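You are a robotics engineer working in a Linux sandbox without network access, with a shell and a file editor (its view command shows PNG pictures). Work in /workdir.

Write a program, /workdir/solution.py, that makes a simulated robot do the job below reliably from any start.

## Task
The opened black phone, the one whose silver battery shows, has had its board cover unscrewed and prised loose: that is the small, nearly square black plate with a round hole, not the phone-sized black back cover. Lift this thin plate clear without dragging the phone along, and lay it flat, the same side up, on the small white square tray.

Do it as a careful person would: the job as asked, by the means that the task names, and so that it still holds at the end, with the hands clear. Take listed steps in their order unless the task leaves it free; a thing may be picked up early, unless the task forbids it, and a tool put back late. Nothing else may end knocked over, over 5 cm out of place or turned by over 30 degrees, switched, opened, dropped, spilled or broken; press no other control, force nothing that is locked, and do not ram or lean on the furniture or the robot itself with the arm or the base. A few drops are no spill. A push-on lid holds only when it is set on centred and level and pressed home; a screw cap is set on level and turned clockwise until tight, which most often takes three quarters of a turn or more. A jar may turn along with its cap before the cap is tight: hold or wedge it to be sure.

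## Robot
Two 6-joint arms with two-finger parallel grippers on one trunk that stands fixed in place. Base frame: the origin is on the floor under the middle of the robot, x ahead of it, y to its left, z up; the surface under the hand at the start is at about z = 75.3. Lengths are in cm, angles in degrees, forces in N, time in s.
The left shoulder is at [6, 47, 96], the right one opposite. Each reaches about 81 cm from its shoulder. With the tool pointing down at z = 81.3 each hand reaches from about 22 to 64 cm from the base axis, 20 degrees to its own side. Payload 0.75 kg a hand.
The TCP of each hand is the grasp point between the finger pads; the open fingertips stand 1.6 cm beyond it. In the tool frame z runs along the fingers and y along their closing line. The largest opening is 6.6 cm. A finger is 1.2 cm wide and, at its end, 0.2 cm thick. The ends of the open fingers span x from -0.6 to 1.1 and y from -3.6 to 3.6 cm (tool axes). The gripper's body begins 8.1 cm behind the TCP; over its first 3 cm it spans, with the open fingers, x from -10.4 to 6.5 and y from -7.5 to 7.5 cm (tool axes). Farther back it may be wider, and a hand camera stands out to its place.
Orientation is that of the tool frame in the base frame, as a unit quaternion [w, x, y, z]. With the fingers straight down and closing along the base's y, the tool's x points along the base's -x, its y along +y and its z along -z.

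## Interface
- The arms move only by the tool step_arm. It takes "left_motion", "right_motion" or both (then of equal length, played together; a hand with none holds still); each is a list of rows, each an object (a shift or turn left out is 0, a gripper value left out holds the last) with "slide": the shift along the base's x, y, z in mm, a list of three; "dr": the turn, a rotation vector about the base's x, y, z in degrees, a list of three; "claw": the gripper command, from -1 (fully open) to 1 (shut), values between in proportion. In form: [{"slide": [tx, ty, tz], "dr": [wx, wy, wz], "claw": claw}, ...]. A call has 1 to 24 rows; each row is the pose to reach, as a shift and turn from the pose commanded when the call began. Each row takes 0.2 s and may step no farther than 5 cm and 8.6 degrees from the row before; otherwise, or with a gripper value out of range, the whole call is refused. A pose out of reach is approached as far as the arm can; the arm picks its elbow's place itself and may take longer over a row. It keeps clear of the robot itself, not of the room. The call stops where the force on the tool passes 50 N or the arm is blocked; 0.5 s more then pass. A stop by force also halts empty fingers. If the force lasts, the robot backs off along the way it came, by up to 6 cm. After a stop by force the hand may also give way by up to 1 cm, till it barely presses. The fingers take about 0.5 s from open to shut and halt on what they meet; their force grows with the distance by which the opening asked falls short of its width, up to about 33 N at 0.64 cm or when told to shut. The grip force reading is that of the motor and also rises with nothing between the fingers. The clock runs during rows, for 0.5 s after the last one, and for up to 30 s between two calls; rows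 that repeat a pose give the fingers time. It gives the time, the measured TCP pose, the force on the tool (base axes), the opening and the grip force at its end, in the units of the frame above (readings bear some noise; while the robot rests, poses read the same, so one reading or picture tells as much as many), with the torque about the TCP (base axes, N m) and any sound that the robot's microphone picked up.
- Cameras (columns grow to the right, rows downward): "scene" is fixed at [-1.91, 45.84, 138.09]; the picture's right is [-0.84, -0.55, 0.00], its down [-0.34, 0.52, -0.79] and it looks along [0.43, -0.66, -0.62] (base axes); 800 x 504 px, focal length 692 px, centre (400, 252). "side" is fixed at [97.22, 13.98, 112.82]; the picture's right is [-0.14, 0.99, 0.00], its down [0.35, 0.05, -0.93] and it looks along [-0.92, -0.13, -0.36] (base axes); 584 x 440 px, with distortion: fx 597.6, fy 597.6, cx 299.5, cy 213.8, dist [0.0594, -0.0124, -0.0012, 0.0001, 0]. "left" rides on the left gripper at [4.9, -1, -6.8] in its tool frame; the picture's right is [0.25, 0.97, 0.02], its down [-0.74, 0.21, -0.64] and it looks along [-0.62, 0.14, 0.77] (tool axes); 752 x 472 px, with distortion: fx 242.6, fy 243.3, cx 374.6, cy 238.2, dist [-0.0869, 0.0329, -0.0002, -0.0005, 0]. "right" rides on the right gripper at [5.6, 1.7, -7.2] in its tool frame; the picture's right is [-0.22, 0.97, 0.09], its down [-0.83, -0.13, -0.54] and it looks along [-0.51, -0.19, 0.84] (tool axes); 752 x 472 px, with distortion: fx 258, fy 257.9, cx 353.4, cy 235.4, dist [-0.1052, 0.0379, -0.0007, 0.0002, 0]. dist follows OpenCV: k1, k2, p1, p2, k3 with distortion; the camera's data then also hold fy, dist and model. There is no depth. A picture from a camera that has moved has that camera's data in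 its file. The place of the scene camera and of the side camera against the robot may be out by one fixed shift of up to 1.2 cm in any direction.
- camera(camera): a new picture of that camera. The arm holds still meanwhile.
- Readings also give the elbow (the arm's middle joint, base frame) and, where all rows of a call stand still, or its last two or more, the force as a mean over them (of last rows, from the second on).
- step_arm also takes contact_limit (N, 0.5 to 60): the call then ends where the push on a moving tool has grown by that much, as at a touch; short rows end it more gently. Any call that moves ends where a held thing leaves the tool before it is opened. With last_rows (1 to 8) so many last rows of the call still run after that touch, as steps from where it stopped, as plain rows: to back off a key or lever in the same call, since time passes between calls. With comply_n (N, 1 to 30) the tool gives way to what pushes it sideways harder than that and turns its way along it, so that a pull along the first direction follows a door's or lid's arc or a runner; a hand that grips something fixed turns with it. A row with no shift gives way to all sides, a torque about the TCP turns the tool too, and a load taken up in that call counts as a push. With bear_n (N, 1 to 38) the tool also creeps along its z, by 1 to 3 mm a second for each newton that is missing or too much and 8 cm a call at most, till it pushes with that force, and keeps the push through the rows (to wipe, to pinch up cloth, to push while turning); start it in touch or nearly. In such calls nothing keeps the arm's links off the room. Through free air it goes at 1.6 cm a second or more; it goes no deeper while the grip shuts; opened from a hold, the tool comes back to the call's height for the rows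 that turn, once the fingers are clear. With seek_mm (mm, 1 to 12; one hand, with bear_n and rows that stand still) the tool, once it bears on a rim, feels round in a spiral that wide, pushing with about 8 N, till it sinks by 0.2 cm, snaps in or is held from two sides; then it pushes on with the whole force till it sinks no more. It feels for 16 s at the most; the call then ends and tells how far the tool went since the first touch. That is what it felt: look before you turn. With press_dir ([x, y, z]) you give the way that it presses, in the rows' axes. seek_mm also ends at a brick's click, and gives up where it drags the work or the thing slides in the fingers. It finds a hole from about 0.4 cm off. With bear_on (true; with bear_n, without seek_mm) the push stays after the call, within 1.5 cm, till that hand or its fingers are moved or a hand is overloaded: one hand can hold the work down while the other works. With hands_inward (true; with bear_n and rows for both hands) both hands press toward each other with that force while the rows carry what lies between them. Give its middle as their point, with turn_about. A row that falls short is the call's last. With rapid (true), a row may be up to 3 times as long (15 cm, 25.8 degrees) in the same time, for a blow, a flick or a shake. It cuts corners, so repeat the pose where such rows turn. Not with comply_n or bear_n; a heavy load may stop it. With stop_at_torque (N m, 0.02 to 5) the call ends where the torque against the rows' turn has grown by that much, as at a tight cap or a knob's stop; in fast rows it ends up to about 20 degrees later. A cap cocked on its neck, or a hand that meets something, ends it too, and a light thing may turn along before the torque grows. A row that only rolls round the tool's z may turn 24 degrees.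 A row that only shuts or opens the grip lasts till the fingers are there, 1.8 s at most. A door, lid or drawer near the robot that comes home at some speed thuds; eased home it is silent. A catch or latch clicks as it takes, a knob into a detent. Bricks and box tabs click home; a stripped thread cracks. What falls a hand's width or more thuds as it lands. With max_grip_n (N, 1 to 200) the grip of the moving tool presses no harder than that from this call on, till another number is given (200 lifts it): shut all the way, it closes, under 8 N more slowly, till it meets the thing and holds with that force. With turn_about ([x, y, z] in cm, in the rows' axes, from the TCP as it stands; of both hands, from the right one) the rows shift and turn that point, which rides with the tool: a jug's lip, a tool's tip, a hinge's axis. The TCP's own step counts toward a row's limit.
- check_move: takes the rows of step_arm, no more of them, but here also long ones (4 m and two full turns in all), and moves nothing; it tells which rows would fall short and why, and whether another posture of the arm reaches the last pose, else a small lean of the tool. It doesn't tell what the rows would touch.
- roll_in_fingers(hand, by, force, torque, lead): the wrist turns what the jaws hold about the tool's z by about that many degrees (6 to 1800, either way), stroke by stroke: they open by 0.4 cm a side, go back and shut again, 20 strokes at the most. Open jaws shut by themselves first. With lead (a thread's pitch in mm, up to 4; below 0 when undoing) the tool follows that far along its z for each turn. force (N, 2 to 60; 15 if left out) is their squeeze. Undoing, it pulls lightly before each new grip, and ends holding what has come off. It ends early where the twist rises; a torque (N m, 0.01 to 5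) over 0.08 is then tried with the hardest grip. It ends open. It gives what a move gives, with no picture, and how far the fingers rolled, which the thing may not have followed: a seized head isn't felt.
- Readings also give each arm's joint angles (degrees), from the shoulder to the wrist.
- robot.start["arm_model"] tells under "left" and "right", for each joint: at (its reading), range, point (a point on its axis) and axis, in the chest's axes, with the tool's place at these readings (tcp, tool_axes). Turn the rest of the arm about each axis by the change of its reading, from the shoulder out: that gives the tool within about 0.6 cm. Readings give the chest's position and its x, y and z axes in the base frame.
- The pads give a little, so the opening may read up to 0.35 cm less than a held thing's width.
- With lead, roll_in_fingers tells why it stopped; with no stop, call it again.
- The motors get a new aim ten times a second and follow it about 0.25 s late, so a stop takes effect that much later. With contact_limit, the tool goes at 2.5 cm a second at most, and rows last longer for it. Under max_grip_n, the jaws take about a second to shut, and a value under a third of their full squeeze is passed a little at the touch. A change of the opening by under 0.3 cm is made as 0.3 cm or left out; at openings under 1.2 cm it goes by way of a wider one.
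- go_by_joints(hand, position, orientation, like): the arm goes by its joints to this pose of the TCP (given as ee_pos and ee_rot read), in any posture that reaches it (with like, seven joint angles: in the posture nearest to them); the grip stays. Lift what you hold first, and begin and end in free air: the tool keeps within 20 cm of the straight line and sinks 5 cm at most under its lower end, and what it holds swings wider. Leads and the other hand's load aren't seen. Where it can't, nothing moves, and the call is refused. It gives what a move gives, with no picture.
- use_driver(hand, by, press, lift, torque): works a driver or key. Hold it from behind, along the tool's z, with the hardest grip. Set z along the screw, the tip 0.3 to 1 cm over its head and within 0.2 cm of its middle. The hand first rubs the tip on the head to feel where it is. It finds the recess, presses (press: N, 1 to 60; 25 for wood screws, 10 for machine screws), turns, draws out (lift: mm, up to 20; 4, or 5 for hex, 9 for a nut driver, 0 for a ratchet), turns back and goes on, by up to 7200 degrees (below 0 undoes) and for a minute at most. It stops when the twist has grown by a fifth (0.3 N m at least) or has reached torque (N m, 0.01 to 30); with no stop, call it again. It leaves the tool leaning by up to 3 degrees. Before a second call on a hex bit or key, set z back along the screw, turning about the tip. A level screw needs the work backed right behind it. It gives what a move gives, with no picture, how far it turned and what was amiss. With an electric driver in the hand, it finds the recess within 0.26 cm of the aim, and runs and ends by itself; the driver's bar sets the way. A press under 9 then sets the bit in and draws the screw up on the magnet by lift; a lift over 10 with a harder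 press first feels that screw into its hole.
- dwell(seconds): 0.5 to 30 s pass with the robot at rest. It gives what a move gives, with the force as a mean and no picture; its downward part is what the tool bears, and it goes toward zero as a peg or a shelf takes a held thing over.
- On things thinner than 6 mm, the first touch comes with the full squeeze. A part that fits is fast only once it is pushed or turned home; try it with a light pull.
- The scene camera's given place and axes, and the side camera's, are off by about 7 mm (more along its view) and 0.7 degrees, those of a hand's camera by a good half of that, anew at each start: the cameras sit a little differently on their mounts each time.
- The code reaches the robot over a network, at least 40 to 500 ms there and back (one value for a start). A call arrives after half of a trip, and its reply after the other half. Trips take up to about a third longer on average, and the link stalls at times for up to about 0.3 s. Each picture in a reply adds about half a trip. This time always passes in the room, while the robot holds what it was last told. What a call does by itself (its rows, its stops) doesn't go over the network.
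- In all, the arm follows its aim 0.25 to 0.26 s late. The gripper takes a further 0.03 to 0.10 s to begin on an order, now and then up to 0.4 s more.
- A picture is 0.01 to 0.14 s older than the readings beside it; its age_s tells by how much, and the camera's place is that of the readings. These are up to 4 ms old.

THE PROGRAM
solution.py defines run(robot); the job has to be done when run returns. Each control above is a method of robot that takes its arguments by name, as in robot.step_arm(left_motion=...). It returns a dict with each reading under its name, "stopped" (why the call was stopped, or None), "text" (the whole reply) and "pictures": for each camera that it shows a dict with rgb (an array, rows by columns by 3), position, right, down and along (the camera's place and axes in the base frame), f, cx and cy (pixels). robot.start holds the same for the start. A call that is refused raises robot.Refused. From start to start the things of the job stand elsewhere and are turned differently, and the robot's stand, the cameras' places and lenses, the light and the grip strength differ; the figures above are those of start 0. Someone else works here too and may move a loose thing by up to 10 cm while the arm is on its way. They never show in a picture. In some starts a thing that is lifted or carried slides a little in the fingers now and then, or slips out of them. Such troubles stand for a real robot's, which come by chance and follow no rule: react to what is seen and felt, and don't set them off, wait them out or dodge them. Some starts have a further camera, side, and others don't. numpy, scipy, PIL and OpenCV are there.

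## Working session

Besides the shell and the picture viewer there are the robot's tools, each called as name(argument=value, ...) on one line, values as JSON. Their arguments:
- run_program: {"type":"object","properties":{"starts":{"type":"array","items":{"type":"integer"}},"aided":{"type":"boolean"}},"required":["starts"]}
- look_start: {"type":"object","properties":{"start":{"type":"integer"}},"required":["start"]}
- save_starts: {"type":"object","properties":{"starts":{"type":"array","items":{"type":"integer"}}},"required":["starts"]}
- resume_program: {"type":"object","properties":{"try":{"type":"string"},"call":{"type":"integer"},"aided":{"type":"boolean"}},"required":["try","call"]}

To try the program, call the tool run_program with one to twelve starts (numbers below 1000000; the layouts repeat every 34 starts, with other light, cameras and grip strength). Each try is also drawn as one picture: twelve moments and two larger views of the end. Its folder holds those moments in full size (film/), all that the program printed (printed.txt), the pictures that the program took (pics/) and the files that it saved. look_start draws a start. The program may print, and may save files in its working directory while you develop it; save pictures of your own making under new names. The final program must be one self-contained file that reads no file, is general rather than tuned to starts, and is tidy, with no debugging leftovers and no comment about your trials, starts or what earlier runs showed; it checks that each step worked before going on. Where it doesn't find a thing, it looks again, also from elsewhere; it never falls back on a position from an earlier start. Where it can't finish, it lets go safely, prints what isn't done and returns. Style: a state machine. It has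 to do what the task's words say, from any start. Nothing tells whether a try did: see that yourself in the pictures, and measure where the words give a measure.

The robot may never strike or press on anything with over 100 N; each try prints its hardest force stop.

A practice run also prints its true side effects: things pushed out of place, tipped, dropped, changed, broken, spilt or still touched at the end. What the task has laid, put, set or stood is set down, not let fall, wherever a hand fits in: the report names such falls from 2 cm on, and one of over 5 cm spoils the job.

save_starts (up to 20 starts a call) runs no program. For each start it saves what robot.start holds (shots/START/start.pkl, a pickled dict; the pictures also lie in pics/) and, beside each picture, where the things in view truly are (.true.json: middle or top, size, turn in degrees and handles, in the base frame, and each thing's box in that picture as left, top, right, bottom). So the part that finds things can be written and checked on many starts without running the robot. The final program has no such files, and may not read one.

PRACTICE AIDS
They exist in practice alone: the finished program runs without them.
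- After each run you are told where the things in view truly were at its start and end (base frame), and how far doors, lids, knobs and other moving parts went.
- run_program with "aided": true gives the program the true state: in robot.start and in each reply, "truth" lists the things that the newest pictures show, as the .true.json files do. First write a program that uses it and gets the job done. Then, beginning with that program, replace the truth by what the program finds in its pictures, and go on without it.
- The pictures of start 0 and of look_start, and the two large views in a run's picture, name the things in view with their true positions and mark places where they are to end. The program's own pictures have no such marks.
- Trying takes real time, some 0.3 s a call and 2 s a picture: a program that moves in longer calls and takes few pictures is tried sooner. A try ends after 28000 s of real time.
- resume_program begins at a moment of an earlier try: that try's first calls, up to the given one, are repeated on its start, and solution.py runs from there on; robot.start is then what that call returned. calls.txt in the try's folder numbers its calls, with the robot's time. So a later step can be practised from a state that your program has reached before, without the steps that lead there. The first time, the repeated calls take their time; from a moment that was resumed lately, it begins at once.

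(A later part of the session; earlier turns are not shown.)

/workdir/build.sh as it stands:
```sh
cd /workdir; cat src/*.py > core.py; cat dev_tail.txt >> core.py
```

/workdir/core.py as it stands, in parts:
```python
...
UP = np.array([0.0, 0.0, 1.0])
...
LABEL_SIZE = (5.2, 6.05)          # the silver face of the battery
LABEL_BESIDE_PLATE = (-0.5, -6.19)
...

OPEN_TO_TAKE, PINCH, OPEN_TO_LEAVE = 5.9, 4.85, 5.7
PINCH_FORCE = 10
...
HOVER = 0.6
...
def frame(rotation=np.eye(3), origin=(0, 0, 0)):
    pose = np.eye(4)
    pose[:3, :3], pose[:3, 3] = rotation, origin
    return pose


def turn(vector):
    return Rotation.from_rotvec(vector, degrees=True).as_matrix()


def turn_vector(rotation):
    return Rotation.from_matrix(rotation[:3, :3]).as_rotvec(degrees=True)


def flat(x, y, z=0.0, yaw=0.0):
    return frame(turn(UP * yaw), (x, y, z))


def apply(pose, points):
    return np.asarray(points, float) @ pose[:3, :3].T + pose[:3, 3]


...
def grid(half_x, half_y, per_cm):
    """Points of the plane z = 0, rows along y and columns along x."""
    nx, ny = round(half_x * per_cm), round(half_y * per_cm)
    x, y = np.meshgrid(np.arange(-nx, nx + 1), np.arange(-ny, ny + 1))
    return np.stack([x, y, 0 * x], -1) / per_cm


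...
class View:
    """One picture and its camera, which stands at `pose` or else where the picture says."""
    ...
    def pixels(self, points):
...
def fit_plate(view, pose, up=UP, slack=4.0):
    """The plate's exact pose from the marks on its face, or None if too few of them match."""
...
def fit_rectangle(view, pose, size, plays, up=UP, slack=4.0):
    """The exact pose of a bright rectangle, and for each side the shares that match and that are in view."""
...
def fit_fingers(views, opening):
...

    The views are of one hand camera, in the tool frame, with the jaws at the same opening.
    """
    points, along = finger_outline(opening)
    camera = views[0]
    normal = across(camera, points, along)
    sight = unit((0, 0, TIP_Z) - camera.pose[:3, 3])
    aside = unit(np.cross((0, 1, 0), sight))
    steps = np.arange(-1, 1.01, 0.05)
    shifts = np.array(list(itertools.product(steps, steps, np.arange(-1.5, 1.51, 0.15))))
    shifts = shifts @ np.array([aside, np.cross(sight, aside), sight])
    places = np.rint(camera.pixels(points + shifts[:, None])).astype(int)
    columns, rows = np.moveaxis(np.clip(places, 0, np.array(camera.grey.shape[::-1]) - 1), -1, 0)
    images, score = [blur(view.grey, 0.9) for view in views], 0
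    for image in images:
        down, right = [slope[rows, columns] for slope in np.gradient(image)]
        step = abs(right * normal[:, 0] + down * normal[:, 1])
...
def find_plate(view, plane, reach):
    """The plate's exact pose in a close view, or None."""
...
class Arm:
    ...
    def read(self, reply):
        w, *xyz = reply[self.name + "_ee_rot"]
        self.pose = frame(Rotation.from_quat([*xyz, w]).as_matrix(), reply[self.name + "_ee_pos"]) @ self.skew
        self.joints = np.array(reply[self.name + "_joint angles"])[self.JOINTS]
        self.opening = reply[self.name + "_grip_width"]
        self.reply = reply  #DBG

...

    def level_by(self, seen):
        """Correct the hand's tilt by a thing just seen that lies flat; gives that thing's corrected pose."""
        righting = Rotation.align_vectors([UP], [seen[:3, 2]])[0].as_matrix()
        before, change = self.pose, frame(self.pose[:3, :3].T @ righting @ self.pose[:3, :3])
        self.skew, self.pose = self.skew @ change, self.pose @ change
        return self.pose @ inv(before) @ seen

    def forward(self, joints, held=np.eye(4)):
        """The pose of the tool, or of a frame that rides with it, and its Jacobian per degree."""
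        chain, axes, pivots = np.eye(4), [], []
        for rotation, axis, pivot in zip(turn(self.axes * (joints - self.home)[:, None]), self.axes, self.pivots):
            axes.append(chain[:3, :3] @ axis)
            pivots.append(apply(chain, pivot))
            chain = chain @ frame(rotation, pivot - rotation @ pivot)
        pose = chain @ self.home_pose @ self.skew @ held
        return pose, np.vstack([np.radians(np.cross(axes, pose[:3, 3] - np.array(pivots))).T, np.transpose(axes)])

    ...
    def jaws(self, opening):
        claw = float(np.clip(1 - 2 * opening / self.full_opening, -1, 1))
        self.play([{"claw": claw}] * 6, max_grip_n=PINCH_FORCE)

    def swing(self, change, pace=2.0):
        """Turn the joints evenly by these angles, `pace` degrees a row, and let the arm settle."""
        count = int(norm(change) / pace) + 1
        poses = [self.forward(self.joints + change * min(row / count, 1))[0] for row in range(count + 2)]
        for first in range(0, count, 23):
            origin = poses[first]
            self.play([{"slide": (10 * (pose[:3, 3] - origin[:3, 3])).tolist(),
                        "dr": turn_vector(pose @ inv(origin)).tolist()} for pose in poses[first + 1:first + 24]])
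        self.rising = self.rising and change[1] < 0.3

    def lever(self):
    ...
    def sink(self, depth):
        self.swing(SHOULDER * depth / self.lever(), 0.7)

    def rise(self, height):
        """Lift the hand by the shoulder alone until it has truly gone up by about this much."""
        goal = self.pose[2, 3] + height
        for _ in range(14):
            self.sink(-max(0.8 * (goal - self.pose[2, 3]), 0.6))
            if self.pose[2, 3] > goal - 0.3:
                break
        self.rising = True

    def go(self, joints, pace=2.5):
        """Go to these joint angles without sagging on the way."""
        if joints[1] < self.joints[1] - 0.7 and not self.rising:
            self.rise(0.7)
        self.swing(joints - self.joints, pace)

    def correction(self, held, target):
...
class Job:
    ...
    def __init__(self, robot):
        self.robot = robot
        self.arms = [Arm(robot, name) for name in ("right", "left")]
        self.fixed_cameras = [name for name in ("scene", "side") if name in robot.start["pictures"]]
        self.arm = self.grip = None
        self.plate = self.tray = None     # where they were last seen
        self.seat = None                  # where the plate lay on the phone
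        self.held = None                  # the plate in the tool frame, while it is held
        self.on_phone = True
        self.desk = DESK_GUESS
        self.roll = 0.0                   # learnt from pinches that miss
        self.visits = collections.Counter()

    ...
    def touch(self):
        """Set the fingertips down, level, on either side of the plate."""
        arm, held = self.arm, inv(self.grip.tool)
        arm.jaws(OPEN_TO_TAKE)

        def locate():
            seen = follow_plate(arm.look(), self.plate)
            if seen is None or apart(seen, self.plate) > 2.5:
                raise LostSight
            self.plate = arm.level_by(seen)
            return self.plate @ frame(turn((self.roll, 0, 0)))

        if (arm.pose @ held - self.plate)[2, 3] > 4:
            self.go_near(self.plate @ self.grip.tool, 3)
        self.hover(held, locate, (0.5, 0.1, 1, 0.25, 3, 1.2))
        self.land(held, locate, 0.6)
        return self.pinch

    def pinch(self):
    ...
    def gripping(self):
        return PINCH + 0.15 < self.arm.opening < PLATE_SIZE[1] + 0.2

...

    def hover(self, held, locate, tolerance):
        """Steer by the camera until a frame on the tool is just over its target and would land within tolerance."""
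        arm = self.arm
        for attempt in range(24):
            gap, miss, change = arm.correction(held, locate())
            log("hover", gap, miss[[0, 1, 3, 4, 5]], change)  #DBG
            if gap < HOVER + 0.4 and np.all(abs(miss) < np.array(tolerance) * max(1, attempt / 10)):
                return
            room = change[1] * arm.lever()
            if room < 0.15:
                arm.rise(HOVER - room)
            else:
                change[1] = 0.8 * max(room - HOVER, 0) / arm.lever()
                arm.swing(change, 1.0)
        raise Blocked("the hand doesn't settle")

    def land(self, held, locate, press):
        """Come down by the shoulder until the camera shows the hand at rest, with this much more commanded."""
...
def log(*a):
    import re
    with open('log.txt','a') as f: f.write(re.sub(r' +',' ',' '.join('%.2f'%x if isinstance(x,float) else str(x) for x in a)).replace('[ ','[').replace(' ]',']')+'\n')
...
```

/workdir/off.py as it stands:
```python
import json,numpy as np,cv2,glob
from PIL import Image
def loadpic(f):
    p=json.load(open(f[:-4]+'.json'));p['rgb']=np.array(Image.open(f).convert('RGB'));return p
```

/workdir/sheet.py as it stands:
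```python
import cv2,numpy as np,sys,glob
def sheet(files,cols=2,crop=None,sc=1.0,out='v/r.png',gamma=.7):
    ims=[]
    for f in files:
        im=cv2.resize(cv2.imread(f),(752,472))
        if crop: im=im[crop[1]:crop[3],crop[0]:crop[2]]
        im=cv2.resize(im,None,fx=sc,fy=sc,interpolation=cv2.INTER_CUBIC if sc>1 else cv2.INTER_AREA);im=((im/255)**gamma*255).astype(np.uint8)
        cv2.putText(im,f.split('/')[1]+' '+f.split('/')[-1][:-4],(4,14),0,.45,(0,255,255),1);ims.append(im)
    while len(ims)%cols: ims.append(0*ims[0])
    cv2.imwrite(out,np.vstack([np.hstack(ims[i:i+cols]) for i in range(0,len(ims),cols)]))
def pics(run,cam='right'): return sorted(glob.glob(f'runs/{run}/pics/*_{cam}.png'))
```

```bash
cd /workdir && head -c 6000 runs/009_start3/log.txt
```

```text
== survey 0.00
survey [39.5 9.2 75.8 85. 0.] [36. -12.9 77.3 113. 0.3] 1.12
== approach 0.00
grip right 0 22
fingers [-1. -0.21 0.45 0.28 -0.06 -0.08] [1. 1.]
seen [41.4 9.4 76.7 84. 1.3]
grip right 0 26
== touch 24.70
hover 3.02 [0.21 -0.36 -1.32 -1.66 0.22] [-0.01 2.39 0.79 -0.16 -2.09 -0.81]
hover 1.19 [-0.21 -0. 0.16 0.06 -0.07] [-0.09 0.77 0.43 0.01 0.13 0.]
hover 0.60 [-0.05 -0.07 -0.19 -0.23 -0.21] [-0. 0.35 0.35 -0.19 -0.37 0.18]
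land 0.61 [-0.13 -0.02 0.33 -0.22 -0.18] 6.00
land -0.02 [-0.13 -0.06 -0.05 -0.01 -0.1] 4.70
land -0.02 [-0.13 -0.06 -0.01 -0.02 -0.12] 4.90
land -0.03 [-0.14 -0.07 0.01 0.04 -0.17] 7.10
== pinch 41.50
pinch 4.88 0.10 [-0.16 -0.31 -0.05] [1.09 -0.88 0.26]
== back_off 44.80
seen [40.8 9.5 76.6 84. 1.7]
== touch 55.30
hover 2.18 [-0.23 0.58 1.85 -1.25 -0.35] [-0.11 1.15 1.55 2.01 -0.13 -0.36]
hover 1.13 [-0.07 0.01 0.5 -0.72 0.11] [-0.24 0.82 0.45 1.02 -0.24 -0.79]
hover 1.18 [-0.11 -0.14 -0.35 -0.31 0.07] [-0.08 0.8 0.46 -0.14 -0.43 -0.26]
hover 0.77 [0.02 -0.14 -0.32 -0.24 -0.12] [-0.03 0.63 0.12 -0.17 -0.41 0.02]
hover 0.76 [0.06 -0. -0.12 -0.23 0.1] [0.02 0.67 0.05 0.09 -0.24 -0.19]
land 0.12 [0.15 0.01 0.15 -0.12 0.16] -5.20
land 0.11 [0.14 0.02 0.33 0.07 0.2] -4.40
land 0.11 [0.15 0.02 0.44 -0.08 0.11] -2.50
== pinch 71.00
pinch 4.76 0.10 [0.05 0.31 -0.13] [-0.43 -0.1 -0.05]
== back_off 74.00
seen [40.7 9.3 76.6 84. 0.3]
== touch 80.90
hover 1.75 [-0.16 0.42 -0.89 0.1 0.13] [0.65 0.7 1.4 -1.47 -0.65 0.82]
hover 1.01 [-0.01 0.19 0.54 -0.67 -0.13] [-0.02 0.65 0.56 0.81 -0.33 -0.26]
hover 0.75 [0.07 -0.02 0.15 -0.42 0.03] [-0.09 0.7 0.03 0.5 -0.24 -0.37]
land 0.44 [0.12 -0.07 0.14 -0.49 0.13] -5.60
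land 0.09 [0.21 -0.14 0.32 -0.2 0.07] -7.50
land 0.25 [0.29 -0.25 -0.12 -0.46 0.09] -4.40
land 0.27 [0.27 -0.23 -0.02 -0.5 0.1] -1.90
== pinch 94.50
pinch 4.76 0.10 [0.08 -0.1 -0.55] [-0.16 0.08 0.1]
== back_off 97.50
seen [40.7 9.3 76.6 84. 0.2]
== touch 104.10
hover 2.06 [0.01 -0.2 0.57 -0.55 0.08] [-0.43 1.98 -0.21 1.22 0.03 -0.98]
hover 1.92 [0.02 -0.09 0.08 0. -0.11] [-0.09 1.78 -0.2 0.11 0.06 0.01]
hover 1.91 [0.05 -0.13 -0. -0.22 -0.29] [-0.09 1.73 -0.07 0.1 -0.24 0.11]
hover 1.77 [0.12 0.01 -0.03 0.26 0.01] [0.07 1.77 -0.47 -0.15 0.21 0.2]
hover 1.23 [0.1 0.05 -0.01 0.34 0.1] [0.09 1.28 -0.47 -0.17 0.31 0.16]
hover 0.55 [0.12 0.02 0.27 0.32 0.1] [-0.03 0.81 -0.68 0.2 0.52 -0.04]
hover 0.59 [-0.01 0.05 0.03 0.37 0.] [0.06 0.55 -0.18 -0.25 0.32 0.26]
land 0.27 [-0.07 -0. -0.45 0.11 -0.12] 2.90
land 0.32 [-0.1 0.05 -0.16 0.23 -0.07] 4.70
land 0.12 [-0.1 0.05 -0.38 0.34 -0.03] 4.60
land 0.12 [0.09 0.05 -0.55 0.25 0.06] 7.90
land 0.02 [0.06 0.1 -0.84 -1.88 0.17] 8.00
trouble LostSight()
== back_off 128.60
seen None
== survey 163.40
survey [39.2 9.4 76.2 85. 0.] [36. -12.9 77.3 113. 0.3] 1.13
== approach 163.40
grip left 180 26
fingers [0.93 -0.23 -0.76 0.22 0.57 -0.07] [1. 1.]
seen [40.7 9.6 76.4 82. 2.5]
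grip left 180 26
== touch 182.80
hover 2.99 [-0.29 -0.15 0.14 0.47 -0.74] [-0.08 3.95 -0.91 0.62 0.69 -1.01]
hover 1.18 [0.08 -0.06 0.46 -0.46 0.23] [-0.1 1.52 -0.48 -0.58 0.65 0.86]
hover 0.76 [0.07 -0. -0.07 -0.01 -0.13] [-0.06 0.81 0.09 -0.02 -0.02 -0.2]
land 0.46 [0.13 -0.04 -0.32 -0.1 0.03] 4.30
land 0.14 [0.09 -0.08 -0.29 0.13 0.26] 5.40
land 0.12 [0.09 -0.07 -0.13 -0.04 0.27] 8.10
land 0.10 [0.09 -0.06 0.01 -0.18 0.2] 10.60
== pinch 200.30
pinch 4.84 0.00 [0.11 0.47 -0.1] [-0.54 -0.17 0.08]
== back_off 203.20
seen [40.6 9.2 76.4 81. 0.1]
== touch 211.70
hover 2.14 [-0.02 -0.08 -0.85 0.05 0.35] [0.22 2.12 0.61 -0.07 -1.25 0.11]
hover 2.13 [0.01 0.25 0.28 0.05 -0.12] [0.08 2.23 0.35 0.14 0.13 -0.1]
hover 1.76 [-0.08 -0.11 -0.11 -0.12 -0.15] [0.03 2.17 -0.37 -0.21 0.12 0.08]
hover 0.69 [-0.08 -0.11 -0.11 0.02 -0.14] [-0. 0.94 -0.3 -0.01 0.07 -0.11]
hover 0.69 [-0.08 -0.11 -0.13 0.03 -0.14] [0. 0.93 -0.28 -0. 0.04 -0.13]
hover 0.60 [0. 0.06 -0.03 -0. 0.15] [0.07 0.57 0.22 0. -0.2 0.15]
land 0.24 [0.06 0.08 -0.15 0.04 0.27] 4.80
land 0.08 [0.07 0.1 0.11 0.05 0.26] 5.30
land 0.05 [0.06 0.12 0.09 -0.04 0.36] 7.80
land 0.05 [0.06 0.12 0.08 -0.19 0.41] 11.10
== pinch 230.80
pinch 5.03 1.60 [0.08 0.21 -0.08] [0.17 -0.3 0.07]
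== lift 234.10
trouble LostSight()
== back_off 240.70
seen [40.6 9.1 76.4 81. 0.2]
== touch 245.00
hover 2.61 [0.11 0.2 -0.01 -0.28 0.17] [0.14 2.6 0.56 -0.36 -0.29 0.46]
hover 2.36 [-0.15 0.21 0.16 0.3 -0.06] [0.18 2.57 0.25 0.45 -0.08 -0.23]
hover 1.90 [-0.14 0.02 -0.01 -0. -0.15] [0.13 2.24 -0.19 -0.02 0.07 0.02]
hover 0.80 [0.03 -0.15 0.13 -0.05 0.2] [-0.15 1.08 -0.35 -0.07 0.24 0.22]
hover 0.61 [0.03 -0.15 -0.04 -0.22 0.19] [-0.05 0.8 -0.28 -0.33 0.06 0.42]
hover 0.43 [-0.03 -0.09 -0.42 0.29 -0.27] [-0.04 0.48 0.08 0.31 -0.36 -0.72]
hover 0.43 [0. -0.1 -0.21 0.22 0.2] [-0.06 0.48 0.09 0.26 -0.33 -0.18]
hover 0.53 [0.17 0.11 0.27 -0.44 0.02] [-0.04 0.47 0.11 -0.53 0.31 0.5]
hover 0.33 [0.05 0.15 0.52 0.23 0.13] [-0.12 0.34 0.13 0.43 0.37 -0.14]
hover 0.35 [0.05 0.01 -0.15 -0.15 -0.07] [0.04 0.3 0.13 -0.22 -0.13 0.06]
land 0.13 [-0.02 -0.09 -0.27 0.16 0.] 4.30
land 0.09 [-0.01 -0.08 -0.17 -0.06 0.04] 6.00
land 0.07 [0.01 -0.07 -0.21 -0.34 -0.24] 9.40
== pinch 269.50
pinch 4.88 1.80 [0.02 0.37 -0.08] [-0.05 -0.26 -0.3]
== back_off 272.50
seen [40.7 9. 76.5 80. 0.4]
== touch 281.30
hover 1.88 [-0.02 -0.02 -1.05 -0.81 -1.24] [0.36 1.73 0.03 -1.22 -0.44 -0.11]
hover 1.77 [-0.19 0.37 0.11 0. -0.36] [0.36 1.17 0.46 0.09 -0.19 -0.02]
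hover 1.76 [-0.07 0.63 0.55 -0.57 -0.08] [0.49 0.3 0.63 -0.54 -0.14 0.91]
hover 1.66 [-0.12 0.31 9.05 2.95 0.05] [-2.19 0.58 -1.25 2.01 2.5 -2.81]
trouble LostSight()
== back_off 292.10
seen None
== survey 318.80
survey [39.3 8.9 76. 90. 0.] [36. -12.9 77.3 113. 0.3] 1.12
== approach 318.80
```

```bash
cd /workdir && grep -n "" runs/009_start3/calls.txt | sed -n '24,36p' | tr '\n' ';'; ls runs/009_start3/pics/*.png | xargs -n1 basename | tr '\n' ' ' | sed 's/.png//g; s/_right/r/g; s/_left/l/g'
```

```text
24:24 44.8 s step_arm;25:25 45.1 s camera;26:26 48.4 s step_arm;27:27 49.8 s step_arm;28:28 51.2 s step_arm;29:29 52.6 s step_arm;30:30 54.0 s step_arm;31:31 55.3 s step_arm;32:32 55.6 s camera;33:33 57.9 s step_arm;34:34 58.2 s camera;35:35 60.0 s step_arm;36:36 60.4 s camera;000l 000r 000_scene 000_side 001_scene 011r 015r 017r 020r 022r 024r 027r 029r 031r 040r 043r 045r 047r 050r 052r 054r 057r 059r 061r 068r 070r 073r 075r 077r 080r 082r 084r 087r 093r 095r 098r 100r 102r 105r 107r 109r 111r 114r 116r 118r 120r 123r 131r 141_scene 148l 152l 154l 157l 159l 161l 163l 165l 167l 174l 177l 179l 181l 183l 185l 187l 189l 192l 194l 196l 198l 204l 207l 209l 211l 214l 216l 218l 220l 222l 224l 226l 228l 231l 233l 235l 237l 244l 246l 248l 250l 252l 254l 260l 268_scene 
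```

View /workdir/runs/009_start3/film.png

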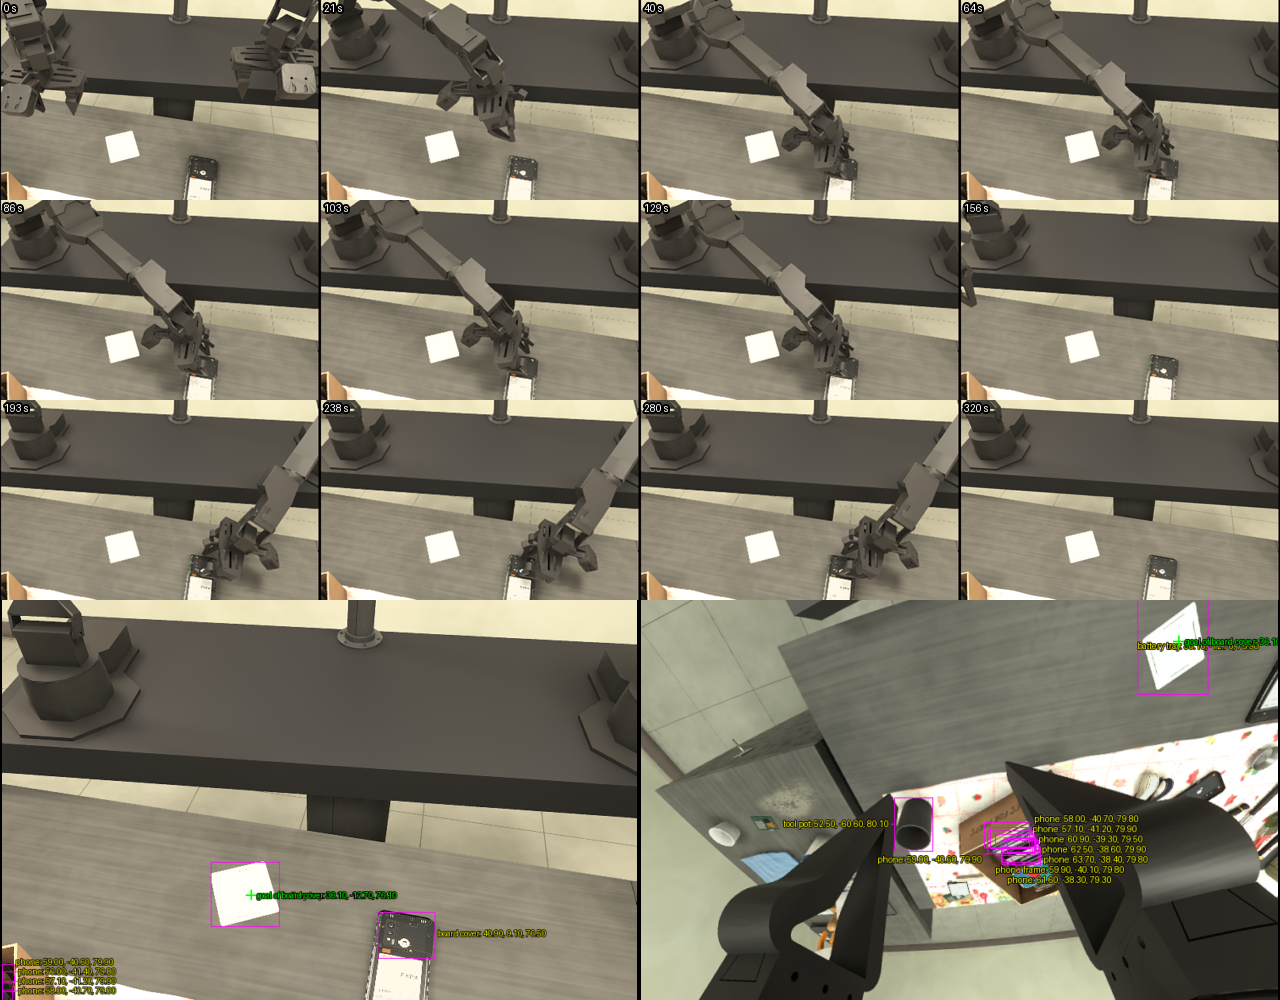

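```bash
cd /workdir && python3 -c "
from sheet import *
d='runs/009_start3/pics/'
sheet([d+f'{n:03d}_right.png' for n in (29,31,123)]+[d+f'{n:03d}_left.png' for n in (196,198,252)],3,(230,80,530,330),1.6)"
```

```text
(no output)
```

View /workdir/v/r.png

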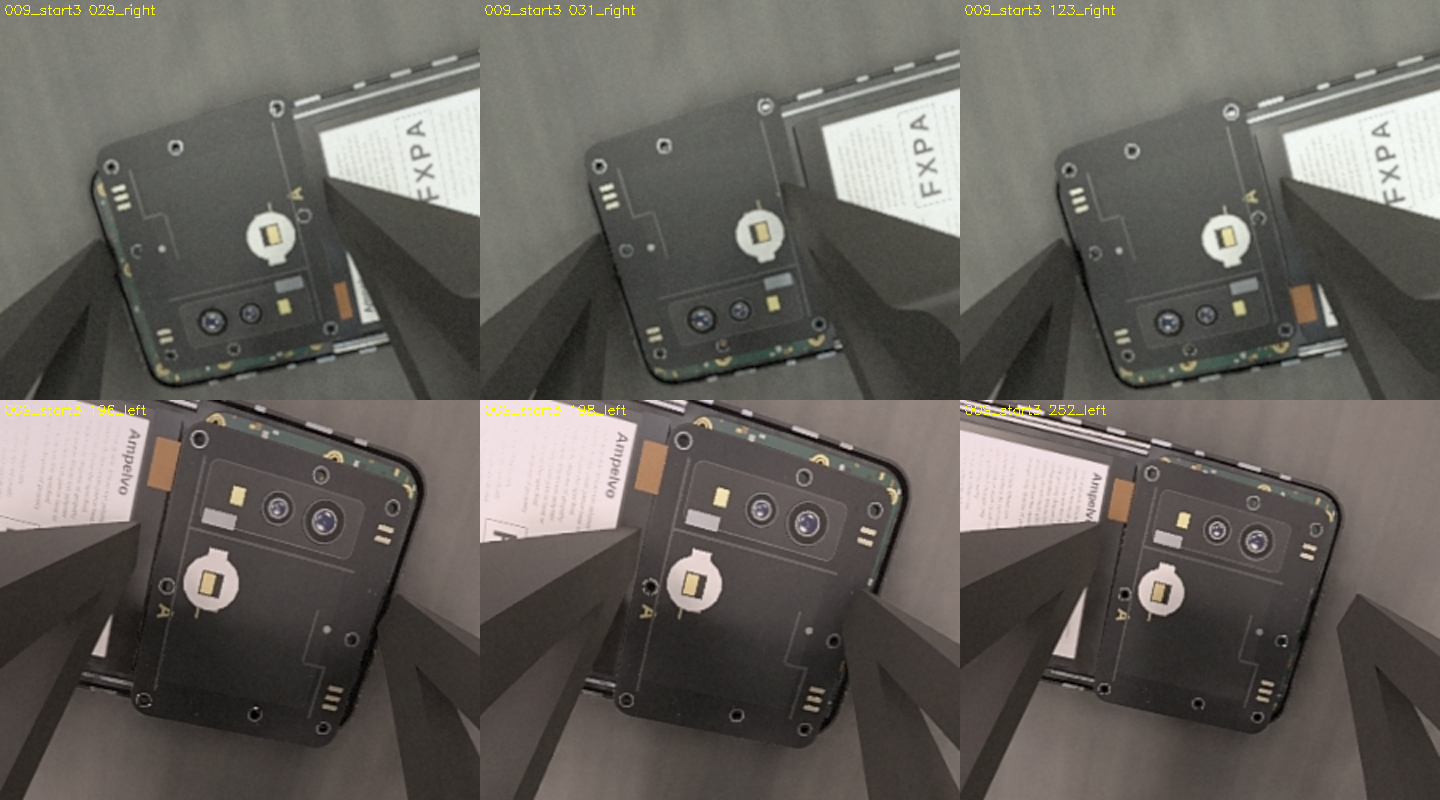

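```bash
cd /workdir && cat > t6.py <<'E'
from core import *
from off import *
import sys
for f in sorted(glob.glob(f'runs/{sys.argv[1]}/pics/*_[rl]*.png'))[2:]:
    n=int(f.split('/')[-1][:3])
    if len(sys.argv)>2 and str(n) not in sys.argv[2:]: continue
    v=View(loadpic(f));p=find_plate(v,flat(*v.pose[:2,3],76.3),14)
    if p is None: print(n,'none');continue
    k=fit_plate.info[2].sum()
    lb,m,sh=fit_rectangle(v,p@flat(*LABEL_BESIDE_PLATE,-.1),LABEL_SIZE,(.45,.2,.1),p[:3,2],4)
    r=inv(lb)@p
    if m.sum()>2.4: print(n,f[-7],r[:3,3],turn_vector(r).round(1),k,m.sum().round(1))
E
python3 t6.py 009_start3 11 15 17 20 29 31 40 43 45 68 70 93 95 123 131 148 152 174 177 204 207 244 246 252 254 260
python3 - <<'E'
from core import *
from off import *
ims=[]
for f in ('020_right','040_right','157_left'):
    P=loadpic(f'runs/009_start3/pics/{f}.png');v=View(P);p=find_plate(v,flat(*v.pose[:2,3],76.3),14)
    m=np.float32(v.pixels(apply(p,grid(4.6,4.2,50)[::-1])));im=cv2.remap(P['rgb'],m[...,0],m[...,1],cv2.INTER_CUBIC);im=(255*(im/255)**.6).astype(np.uint8)
    for sx in(-1,1):
        for sy in(-1,1): cv2.drawMarker(im,(int(230+sx*3.36*50),int(210+sy*2.625*50)),(255,0,0),0,14)
    ims.append(im)
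cv2.imwrite('v/r.png',np.hstack(ims)[...,::-1])
E
```

```text
11 g [0.51 6.18 0.02] [-0.3  0.7 -0.1] 12 3.5
15 g [0.52 6.19 0.15] [-0.5 -0.6 -0.1] 17 2.9
17 g [0.52 6.19 0.12] [-0.8 -0.5 -0.1] 17 2.9
20 g [0.52 6.19 0.14] [-0.9 -0.3 -0. ] 17 2.6
29 g [0.51 6.19 0.1 ] [-0.9 -0.4 -0. ] 17 2.5
43 g [0.54 6.67 0.06] [ 0.7 -1.3  0.2] 15 2.9
68 g [0.54 6.41 0.05] [ 0.3 -1.4 -0.1] 14 2.9
70 g [0.54 6.41 0.05] [ 0.1 -1.2 -0.1] 15 2.9
93 g [0.53 6.41 0.06] [ 0.6 -1.5 -0. ] 15 2.5
95 g [0.53 6.41 0.06] [ 0.7 -1.4 -0.1] 15 2.5
131 g [0.52 6.42 0.04] [ 0.6 -1.5 -0.1] 15 2.8
148 e [ 0.53  6.42 -0.  ] [ 0.9 -1.3 -0. ] 14 3.0
152 e [0.52 6.43 0.04] [ 0.5 -1.3 -0.1] 17 2.9
174 e [0.46 6.41 0.02] [ 0.3 -1.3  0.1] 17 2.8
177 e [0.46 6.41 0.02] [ 0.3 -1.4  0.1] 17 2.8
204 e [0.44 6.33 0.01] [ 0.3 -1.2 -0. ] 17 2.8
207 e [0.44 6.33 0.03] [ 0.4 -1.3 -0.1] 17 2.8
244 e [0.35 6.37 0.02] [ 0.5 -1.4 -1. ] 17 2.8
246 e [0.35 6.37 0.02] [ 0.5 -1.3 -1. ] 17 2.8
254 e [0.35 6.37 0.03] [ 0.3 -1.5 -1. ] 17 2.8
260 e [0.35 6.37 0.04] [ 0.5 -1.3 -1. ] 17 2.8
```

View /workdir/v/r.png

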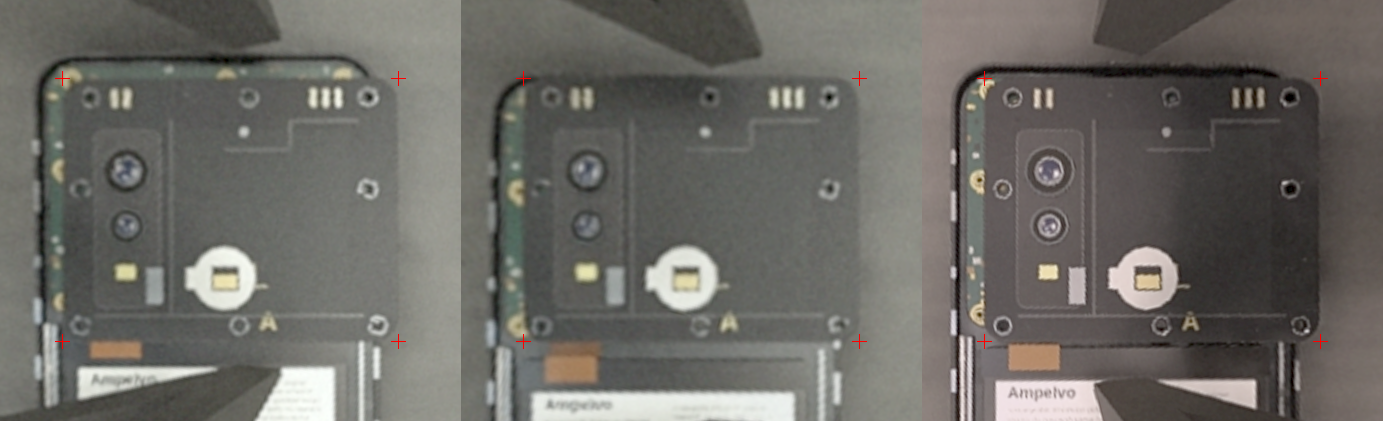

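```bash
cd /workdir && cat > ed.py <<'E'
def sub(f,a,b):
    f='/workdir/src/'+f+'.py';s=open(f).read();assert s.count(a)==1,(s.count(a),a);open(f,'w').write(s.replace(a,b))
def between(f,a,b,new):
    f='/workdir/src/'+f+'.py';s=open(f).read();i=s.index(a);j=s.index(b,i+1);open(f,'w').write(s[:i]+new+s[j:])
E
python3 - <<'E'
from ed import *
sub('b_vision','steps = np.arange(-1, 1.01, 0.05)','steps = np.arange(-1.2, 1.21, 0.05)')
between('d_arm','    def level_by','    def forward','''    def level_by(self, seen):
        """Correct the hand's tilt by a thing just seen that lies flat; gives that thing's corrected pose."""
        righting = Rotation.align_vectors([UP], [seen[:3, 2]])[0].as_rotvec(degrees=True)
        before, change = self.pose, frame(turn(righting @ self.pose[:3, :3]))
        self.skew, self.pose = self.skew @ change, self.pose @ change
        return self.pose @ inv(before) @ seen

''')
between('d_arm','    def rise','    def go(','''    def rise(self, height):
        """Raise the hand by the shoulder alone, or lower it, until it has truly moved by about this much."""
        goal, way = self.pose[2, 3] + height, np.sign(height)
        for _ in range(14):
            self.sink(-way * max(0.8 * way * (goal - self.pose[2, 3]), 0.6))
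            if way * (goal - self.pose[2, 3]) < 0.3:
                break
        self.rising = height > 0

''')
sub('d_arm','        self.rising = self.rising and change[1] < 0.3\n','')
sub('d_arm','''        self.swing(joints - self.joints, pace)
''','''        self.rising = self.rising and joints[1] < self.joints[1] + 0.5
        self.swing(joints - self.joints, pace)
''')
sub('a_head','OPEN_TO_TAKE, PINCH, OPEN_TO_LEAVE = 5.9, 4.85, 5.7','OPEN_TO_TAKE, PINCH, OPEN_TO_LEAVE = 5.75, 4.7, 5.7\nRECESS = 2.74                     # where a fingertip fits between the plate and the phone\'s rim')
sub('f_job','self.roll = 0.0                   # learnt from pinches that miss','self.roll = 0.45                  # the finger on the battery is to touch first; misses adjust this')
sub('f_job','''            return self.plate @ frame(turn((self.roll, 0, 0)))
''','''            return self.plate @ frame(turn((self.roll, 0, 0)), (0, RECESS - arm.opening / 2, 0))
''')
sub('f_job','''        self.hover(held, locate, (0.5, 0.1, 1, 0.25, 3, 1.2))
        self.land(held, locate, 0.6)
        return self.pinch
''','''        self.hover(held, locate, (0.5, 0.06, 1, 0.25, 3, 1.2))
        miss = self.land(held, locate, 0.6)
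        return self.pinch if abs(miss[1]) < 0.11 and abs(miss[3]) < 0.5 else self.back_off
''')
sub('f_job','''        for attempt in range(24):
            gap,''','''        for attempt in range(24):
            if arm.rising:
                arm.rise(-0.7)
            gap,''')
sub('f_job','arm.rise(HOVER - room)','arm.rise(HOVER + 1 - room)')
sub('f_job','''        arm.jaws(OPEN_TO_TAKE)

        def''','''        if abs(arm.opening - OPEN_TO_TAKE) > 0.2:
            arm.jaws(OPEN_TO_TAKE)
        log("opening", arm.opening)  #DBG

        def''')
sub('f_job','PINCH + 0.15 <','PINCH + 0.25 <')
sub('f_job','''    def hover(self''','''    def put_down(self):
        """Lower what the hand holds until it rests where it is, and open the fingers."""
        arm, stalls = self.arm, 0
        if arm.rising:
            arm.rise(-0.7)
        for _ in range(30):
            height = arm.pose[2, 3]
            arm.sink(0.4)
            stalls = stalls + 1 if height - arm.pose[2, 3] < 0.1 else 0
            if stalls == 2:
                break
        arm.jaws(max(OPEN_TO_LEAVE, arm.opening + 0.4))
        self.held = None

    def let_go(self):
        """Leave everything lying and take the hand away."""
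        try:
            if self.held is not None:
                self.put_down()
            if self.arm:
                self.arm.rise(10)
        except (Blocked, self.robot.Refused) as trouble:
            print(f"The hand couldn't be taken away: {trouble}")

    def hover(self''')
E
sh build.sh; cp core.py solution.py
cat > lg.py <<'E'
import sys,glob,re
for d in sorted(glob.glob(f'/workdir/runs/{sys.argv[1]}*')):
    L=open(d+'/log.txt').read().strip().split('\n');print('#',d.split('/')[-1]);n=0
    for i,l in enumerate(L):
        k=l.split()[0];nx=[x.split()[0] for x in L[i+1:i+4] if not x.startswith(('tray [','in hand'))][:1]
        if l.startswith('tray [') or (k=='==' and len(sys.argv)<3 and 'back' not in l) or (k=='in' and L[i-1].split()[0] in('hover','land')): continue
        n+=1
        if k in('hover','land','carry') and nx==[k]: continue
        print((f'{n}x ' if n>1 else '')+l);n=0
    print(open(d+'/printed.txt').read()[-300:])
E
```

```text
(no output)
```

run_program(starts=[3,15,17], aided=true)

```text
start 3: the program ran to its end; ended at 231 s after 199 calls; force stops 0; side effects: the hand isn't clear of board cover; picture: runs/010_start3/film.png
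truly, at the start (base frame, cm): board cover middle [41.3, 9.3, 76.6], turned 84.0 degrees; battery tray middle [36.1, -12.7, 75.9], turned 113.0 degrees; open phone middle [45.5, 8.4, 76.1], turned 84.0 degrees; phone battery middle [46.7, 8.2, 76.3], turned 84.0 degrees; phone middle [56.0, -41.4, 79.8], turned -168.0 degrees; phone middle [57.1, -41.2, 79.9], turned -168.0 degrees; phone middle [58.0, -40.7, 79.8], turned -168.0 degrees; phone middle [59.0, -40.6, 79.9], turned -168.0 degrees; phone frame middle [59.9, -40.1, 79.8], turned -168.0 degrees; speaker cover middle [52.0, 7.7, 76.4], turned 84.0 degrees; phone middle [60.9, -39.3, 79.5], turned -168.0 degrees; phone middle [61.6, -38.3, 79.3], turned -168.0 degrees; phone middle [62.5, -38.6, 79.9], turned -168.0 degrees; phone middle [64.3, -36.5, 79.8], turned -168.0 degrees; phone middle [63.7, -38.4, 79.8], turned -168.0 degrees; wrist strap middle [64.4, -14.4, 76.7], its own corners [[71.5, -16.4, 76.6], [71.7, -14.4, 76.6], [71.7, -14.4, 76.4], [71.5, -16.4, 76.4]], 54% lying open
truly, at the end (base frame, cm): board cover middle [35.8, -12.8, 76.1], turned 114.0 degrees; battery tray middle [36.0, -12.7, 75.9], turned 113.0 degrees; open phone middle [45.4, 8.4, 76.1], turned 84.0 degrees; phone battery middle [46.6, 8.2, 76.3], turned 84.0 degrees; speaker cover middle [51.9, 7.7, 76.4], turned 84.0 degrees; bottle cap middle [56.8, 56.5, 89.4], turned 68.0 degrees; wrist strap middle [65.7, -12.4, 76.5], its own corners [[71.7, -15.7, 76.1], [72.5, -13.7, 76.1], [72.4, -13.7, 76.0], [71.7, -15.7, 76.0]], 61% lying open; phone middle [56.0, -41.4, 79.8], turned -168.0 degrees; distilled water bottle middle [56.8, 56.5, 82.7], turned 68.0 degrees; back cover middle [68.8, -2.9, 76.3], turned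 -147.0 degrees; phone middle [57.1, -41.2, 79.9], turned -168.0 degrees; phone middle [58.0, -40.7, 79.8], turned -168.0 degrees; phone middle [59.0, -40.6, 79.9], turned -168.0 degrees; screw dish middle [61.6, 11.3, 76.5], turned 100.0 degrees; swabs drawer middle [39.8, 79.2, 88.0], slid to -0.0 (shut 0.0, open 9.0); cameras drawer middle [39.8, 79.2, 82.8], slid to 0.0 (shut 0.0, open 9.0)
truly, parts that move: key tag turns from -85 (shut) to 85 (open) degrees: -0.3 at the start, -0.3 to -0.3 on the way, -0.3 at the end; swabs drawer slides from 0 (shut) to 90 (open) mm: -0 at the start, -0 to -0 on the way, -0 at the end; swivel cap turns from 0 (shut) to 360 (open) degrees: 0 at the start, 0 to 0 on the way, 0 at the end; cameras drawer slides from 0 (shut) to 90 (open) mm: 0 at the start, 0 to 0 on the way, 0 at the end
The hand couldn't be taken away: stopped in row 2 (right hand): the held thing left the tool; the commanded pose is now the measured one
Not done: the board cover isn't known to lie on the tray; the step 'back_off' came up too often.

start 15: the program ran to its end; ended at 112 s after 72 calls; force stops 0; side effects: none; picture: runs/010_start15/film.png
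truly, at the start (base frame, cm): board cover middle [34.9, 3.6, 76.3], turned 89.0 degrees; battery tray middle [36.3, -17.9, 75.6], turned -69.0 degrees; open phone middle [39.2, 3.0, 75.8], turned 89.0 degrees; phone battery middle [40.4, 3.0, 76.1], turned 89.0 degrees; speaker cover middle [45.7, 2.8, 76.1], turned 89.0 degrees; phone middle [58.2, -31.0, 79.5], turned 105.0 degrees; phone middle [58.5, -31.9, 79.6], turned 105.0 degrees; phone middle [59.2, -32.7, 79.6], turned 105.0 degrees; phone middle [59.5, -33.6, 79.6], turned 104.0 degrees; phone frame middle [60.2, -34.3, 79.7], turned 105.0 degrees; phone middle [61.1, -35.1, 79.2], turned 105.0 degrees; phone middle [62.0, -36.5, 79.7], turned 103.0 degrees; phone middle [62.1, -35.6, 79.1], turned 105.0 degrees; phone middle [62.5, -37.6, 79.5], turned 105.0 degrees; glitter phone middle [65.3, -42.5, 83.9], turned 121.0 degrees; phone middle [63.7, -39.3, 79.6], turned 105.0 degrees
truly, at the end (base frame, cm): board cover middle [36.5, -17.8, 75.9], turned 112.0 degrees; battery tray middle [36.4, -17.9, 75.6], turned -69.0 degrees; bottle cap middle [47.4, 54.1, 89.1], turned 94.0 degrees; phone battery middle [40.2, 3.0, 76.1], turned 89.0 degrees; open phone middle [39.0, 3.0, 75.8], turned 89.0 degrees; speaker cover middle [45.5, 2.8, 76.1], turned 89.0 degrees; wrist strap middle [59.9, -18.3, 76.4], its own corners [[67.1, -19.7, 76.3], [67.1, -17.7, 76.3], [67.1, -17.7, 76.1], [67.1, -19.7, 76.2]], 54% lying open; wrist strap middle [61.0, -16.1, 76.3], its own corners [[67.2, -19.0, 75.9], [67.8, -16.9, 75.8], [67.8, -16.9, 75.7], [67.2, -19.0, 75.7]], 61% lying open; phone middle [58.2, -31.0, 79.5], turned 105.0 degrees; phone middle [58.5, -31.9, 79.6], turned 105.0 degrees; key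 tag middle [61.8, -19.0, 75.7], turned to -0.3 degrees (shut -85.0, open 85.0); distilled water bottle middle [47.4, 54.1, 82.5], turned 94.0 degrees; phone middle [59.2, -32.7, 79.6], turned 105.0 degrees; phone middle [59.5, -33.6, 79.6], turned 104.0 degrees; phone frame middle [60.2, -34.3, 79.7], turned 105.0 degrees; back cover middle [63.3, -6.4, 76.0], turned -142.0 degrees
truly, parts that move: batteries drawer slides from 0 (shut) to 90 (open) mm: 0 at the start, 0 to 0 on the way, 0 at the end; swabs drawer slides from 0 (shut) to 90 (open) mm: 0 at the start, 0 to 0 on the way, 0 at the end; boards drawer slides from 0 (shut) to 90 (open) mm: 0 at the start, 0 to 0 on the way, 0 at the end; cameras drawer slides from 0 (shut) to 90 (open) mm: 0 at the start, 0 to 0 on the way, 0 at the end; speakers drawer slides from 0 (shut) to 90 (open) mm: 0 at the start, 0 to 0 on the way, 0 at the end; key tag turns from -85 (shut) to 85 (open) degrees: -0.3 at the start, -0.3 to -0.3 on the way, -0.3 at the end
Done: the board cover lies flat on the tray.

start 17: the program ran to its end; ended at 281 s after 187 calls; force stops 0; side effects: none; picture: runs/010_start17/film.png
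truly, at the start (base frame, cm): board cover middle [34.0, 14.0, 76.5], turned 91.0 degrees; battery tray middle [39.5, -16.2, 75.8], turned -169.0 degrees; phone middle [52.3, -26.6, 79.7], turned 141.0 degrees; phone middle [53.2, -27.1, 79.8], turned 141.0 degrees; phone middle [54.3, -27.0, 79.8], turned 141.0 degrees; phone middle [55.2, -27.4, 79.8], turned 141.0 degrees; phone frame middle [56.2, -27.5, 79.8], turned 141.0 degrees; phone middle [57.5, -27.3, 79.4], turned 141.0 degrees; phone middle [59.2, -27.5, 79.9], turned 141.0 degrees; phone middle [58.6, -26.8, 79.3], turned 141.0 degrees; phone screen middle [59.8, -27.5, 79.8], turned 139.0 degrees; phone middle [60.4, -28.0, 79.7], turned 141.0 degrees; phone middle [61.8, -26.7, 79.8], turned 141.0 degrees; open phone middle [38.4, 13.5, 76.0], turned 91.0 degrees; phone battery middle [39.6, 13.6, 76.3], turned 91.0 degrees; phone middle [62.6, -28.2, 79.8], turned 141.0 degrees
truly, at the end (base frame, cm): board cover middle [39.8, -16.1, 76.1], turned -169.0 degrees; battery tray middle [39.5, -16.2, 75.8], turned -169.0 degrees; phone middle [52.3, -26.6, 79.7], turned 141.0 degrees; phone middle [53.2, -27.1, 79.8], turned 141.0 degrees; phone middle [54.3, -27.0, 79.8], turned 141.0 degrees; phone middle [55.2, -27.4, 79.8], turned 141.0 degrees; phone frame middle [56.2, -27.5, 79.8], turned 141.0 degrees; phone middle [57.5, -27.3, 79.4], turned 141.0 degrees; phone middle [58.6, -26.8, 79.3], turned 141.0 degrees; phone middle [59.2, -27.5, 79.9], turned 141.0 degrees; wrist strap middle [59.9, -6.9, 76.6], its own corners [[67.1, -8.0, 76.5], [67.1, -6.0, 76.5], [67.1, -6.0, 76.3], [67.1, -8.0, 76.3]], 54% lying open; phone screen middle [59.8, -27.5, 79.8], turned 139.0 degrees; phone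 middle [60.4, -28.0, 79.7], turned 141.0 degrees; phone middle [61.8, -26.7, 79.8], turned 141.0 degrees; wrist strap middle [60.9, -4.7, 76.4], its own corners [[67.2, -7.3, 76.0], [67.7, -5.2, 76.0], [67.7, -5.2, 75.9], [67.2, -7.3, 75.9]], 61% lying open; key tag middle [61.8, -7.5, 75.9], turned to -0.3 degrees (shut -85.0, open 85.0)
truly, parts that move: key tag turns from -85 (shut) to 85 (open) degrees: -0.3 at the start, -0.3 to -0.3 on the way, -0.3 at the end; batteries drawer slides from 0 (shut) to 90 (open) mm: 0 at the start, 0 to 0 on the way, 0 at the end
Done: the board cover lies flat on the tray.
```

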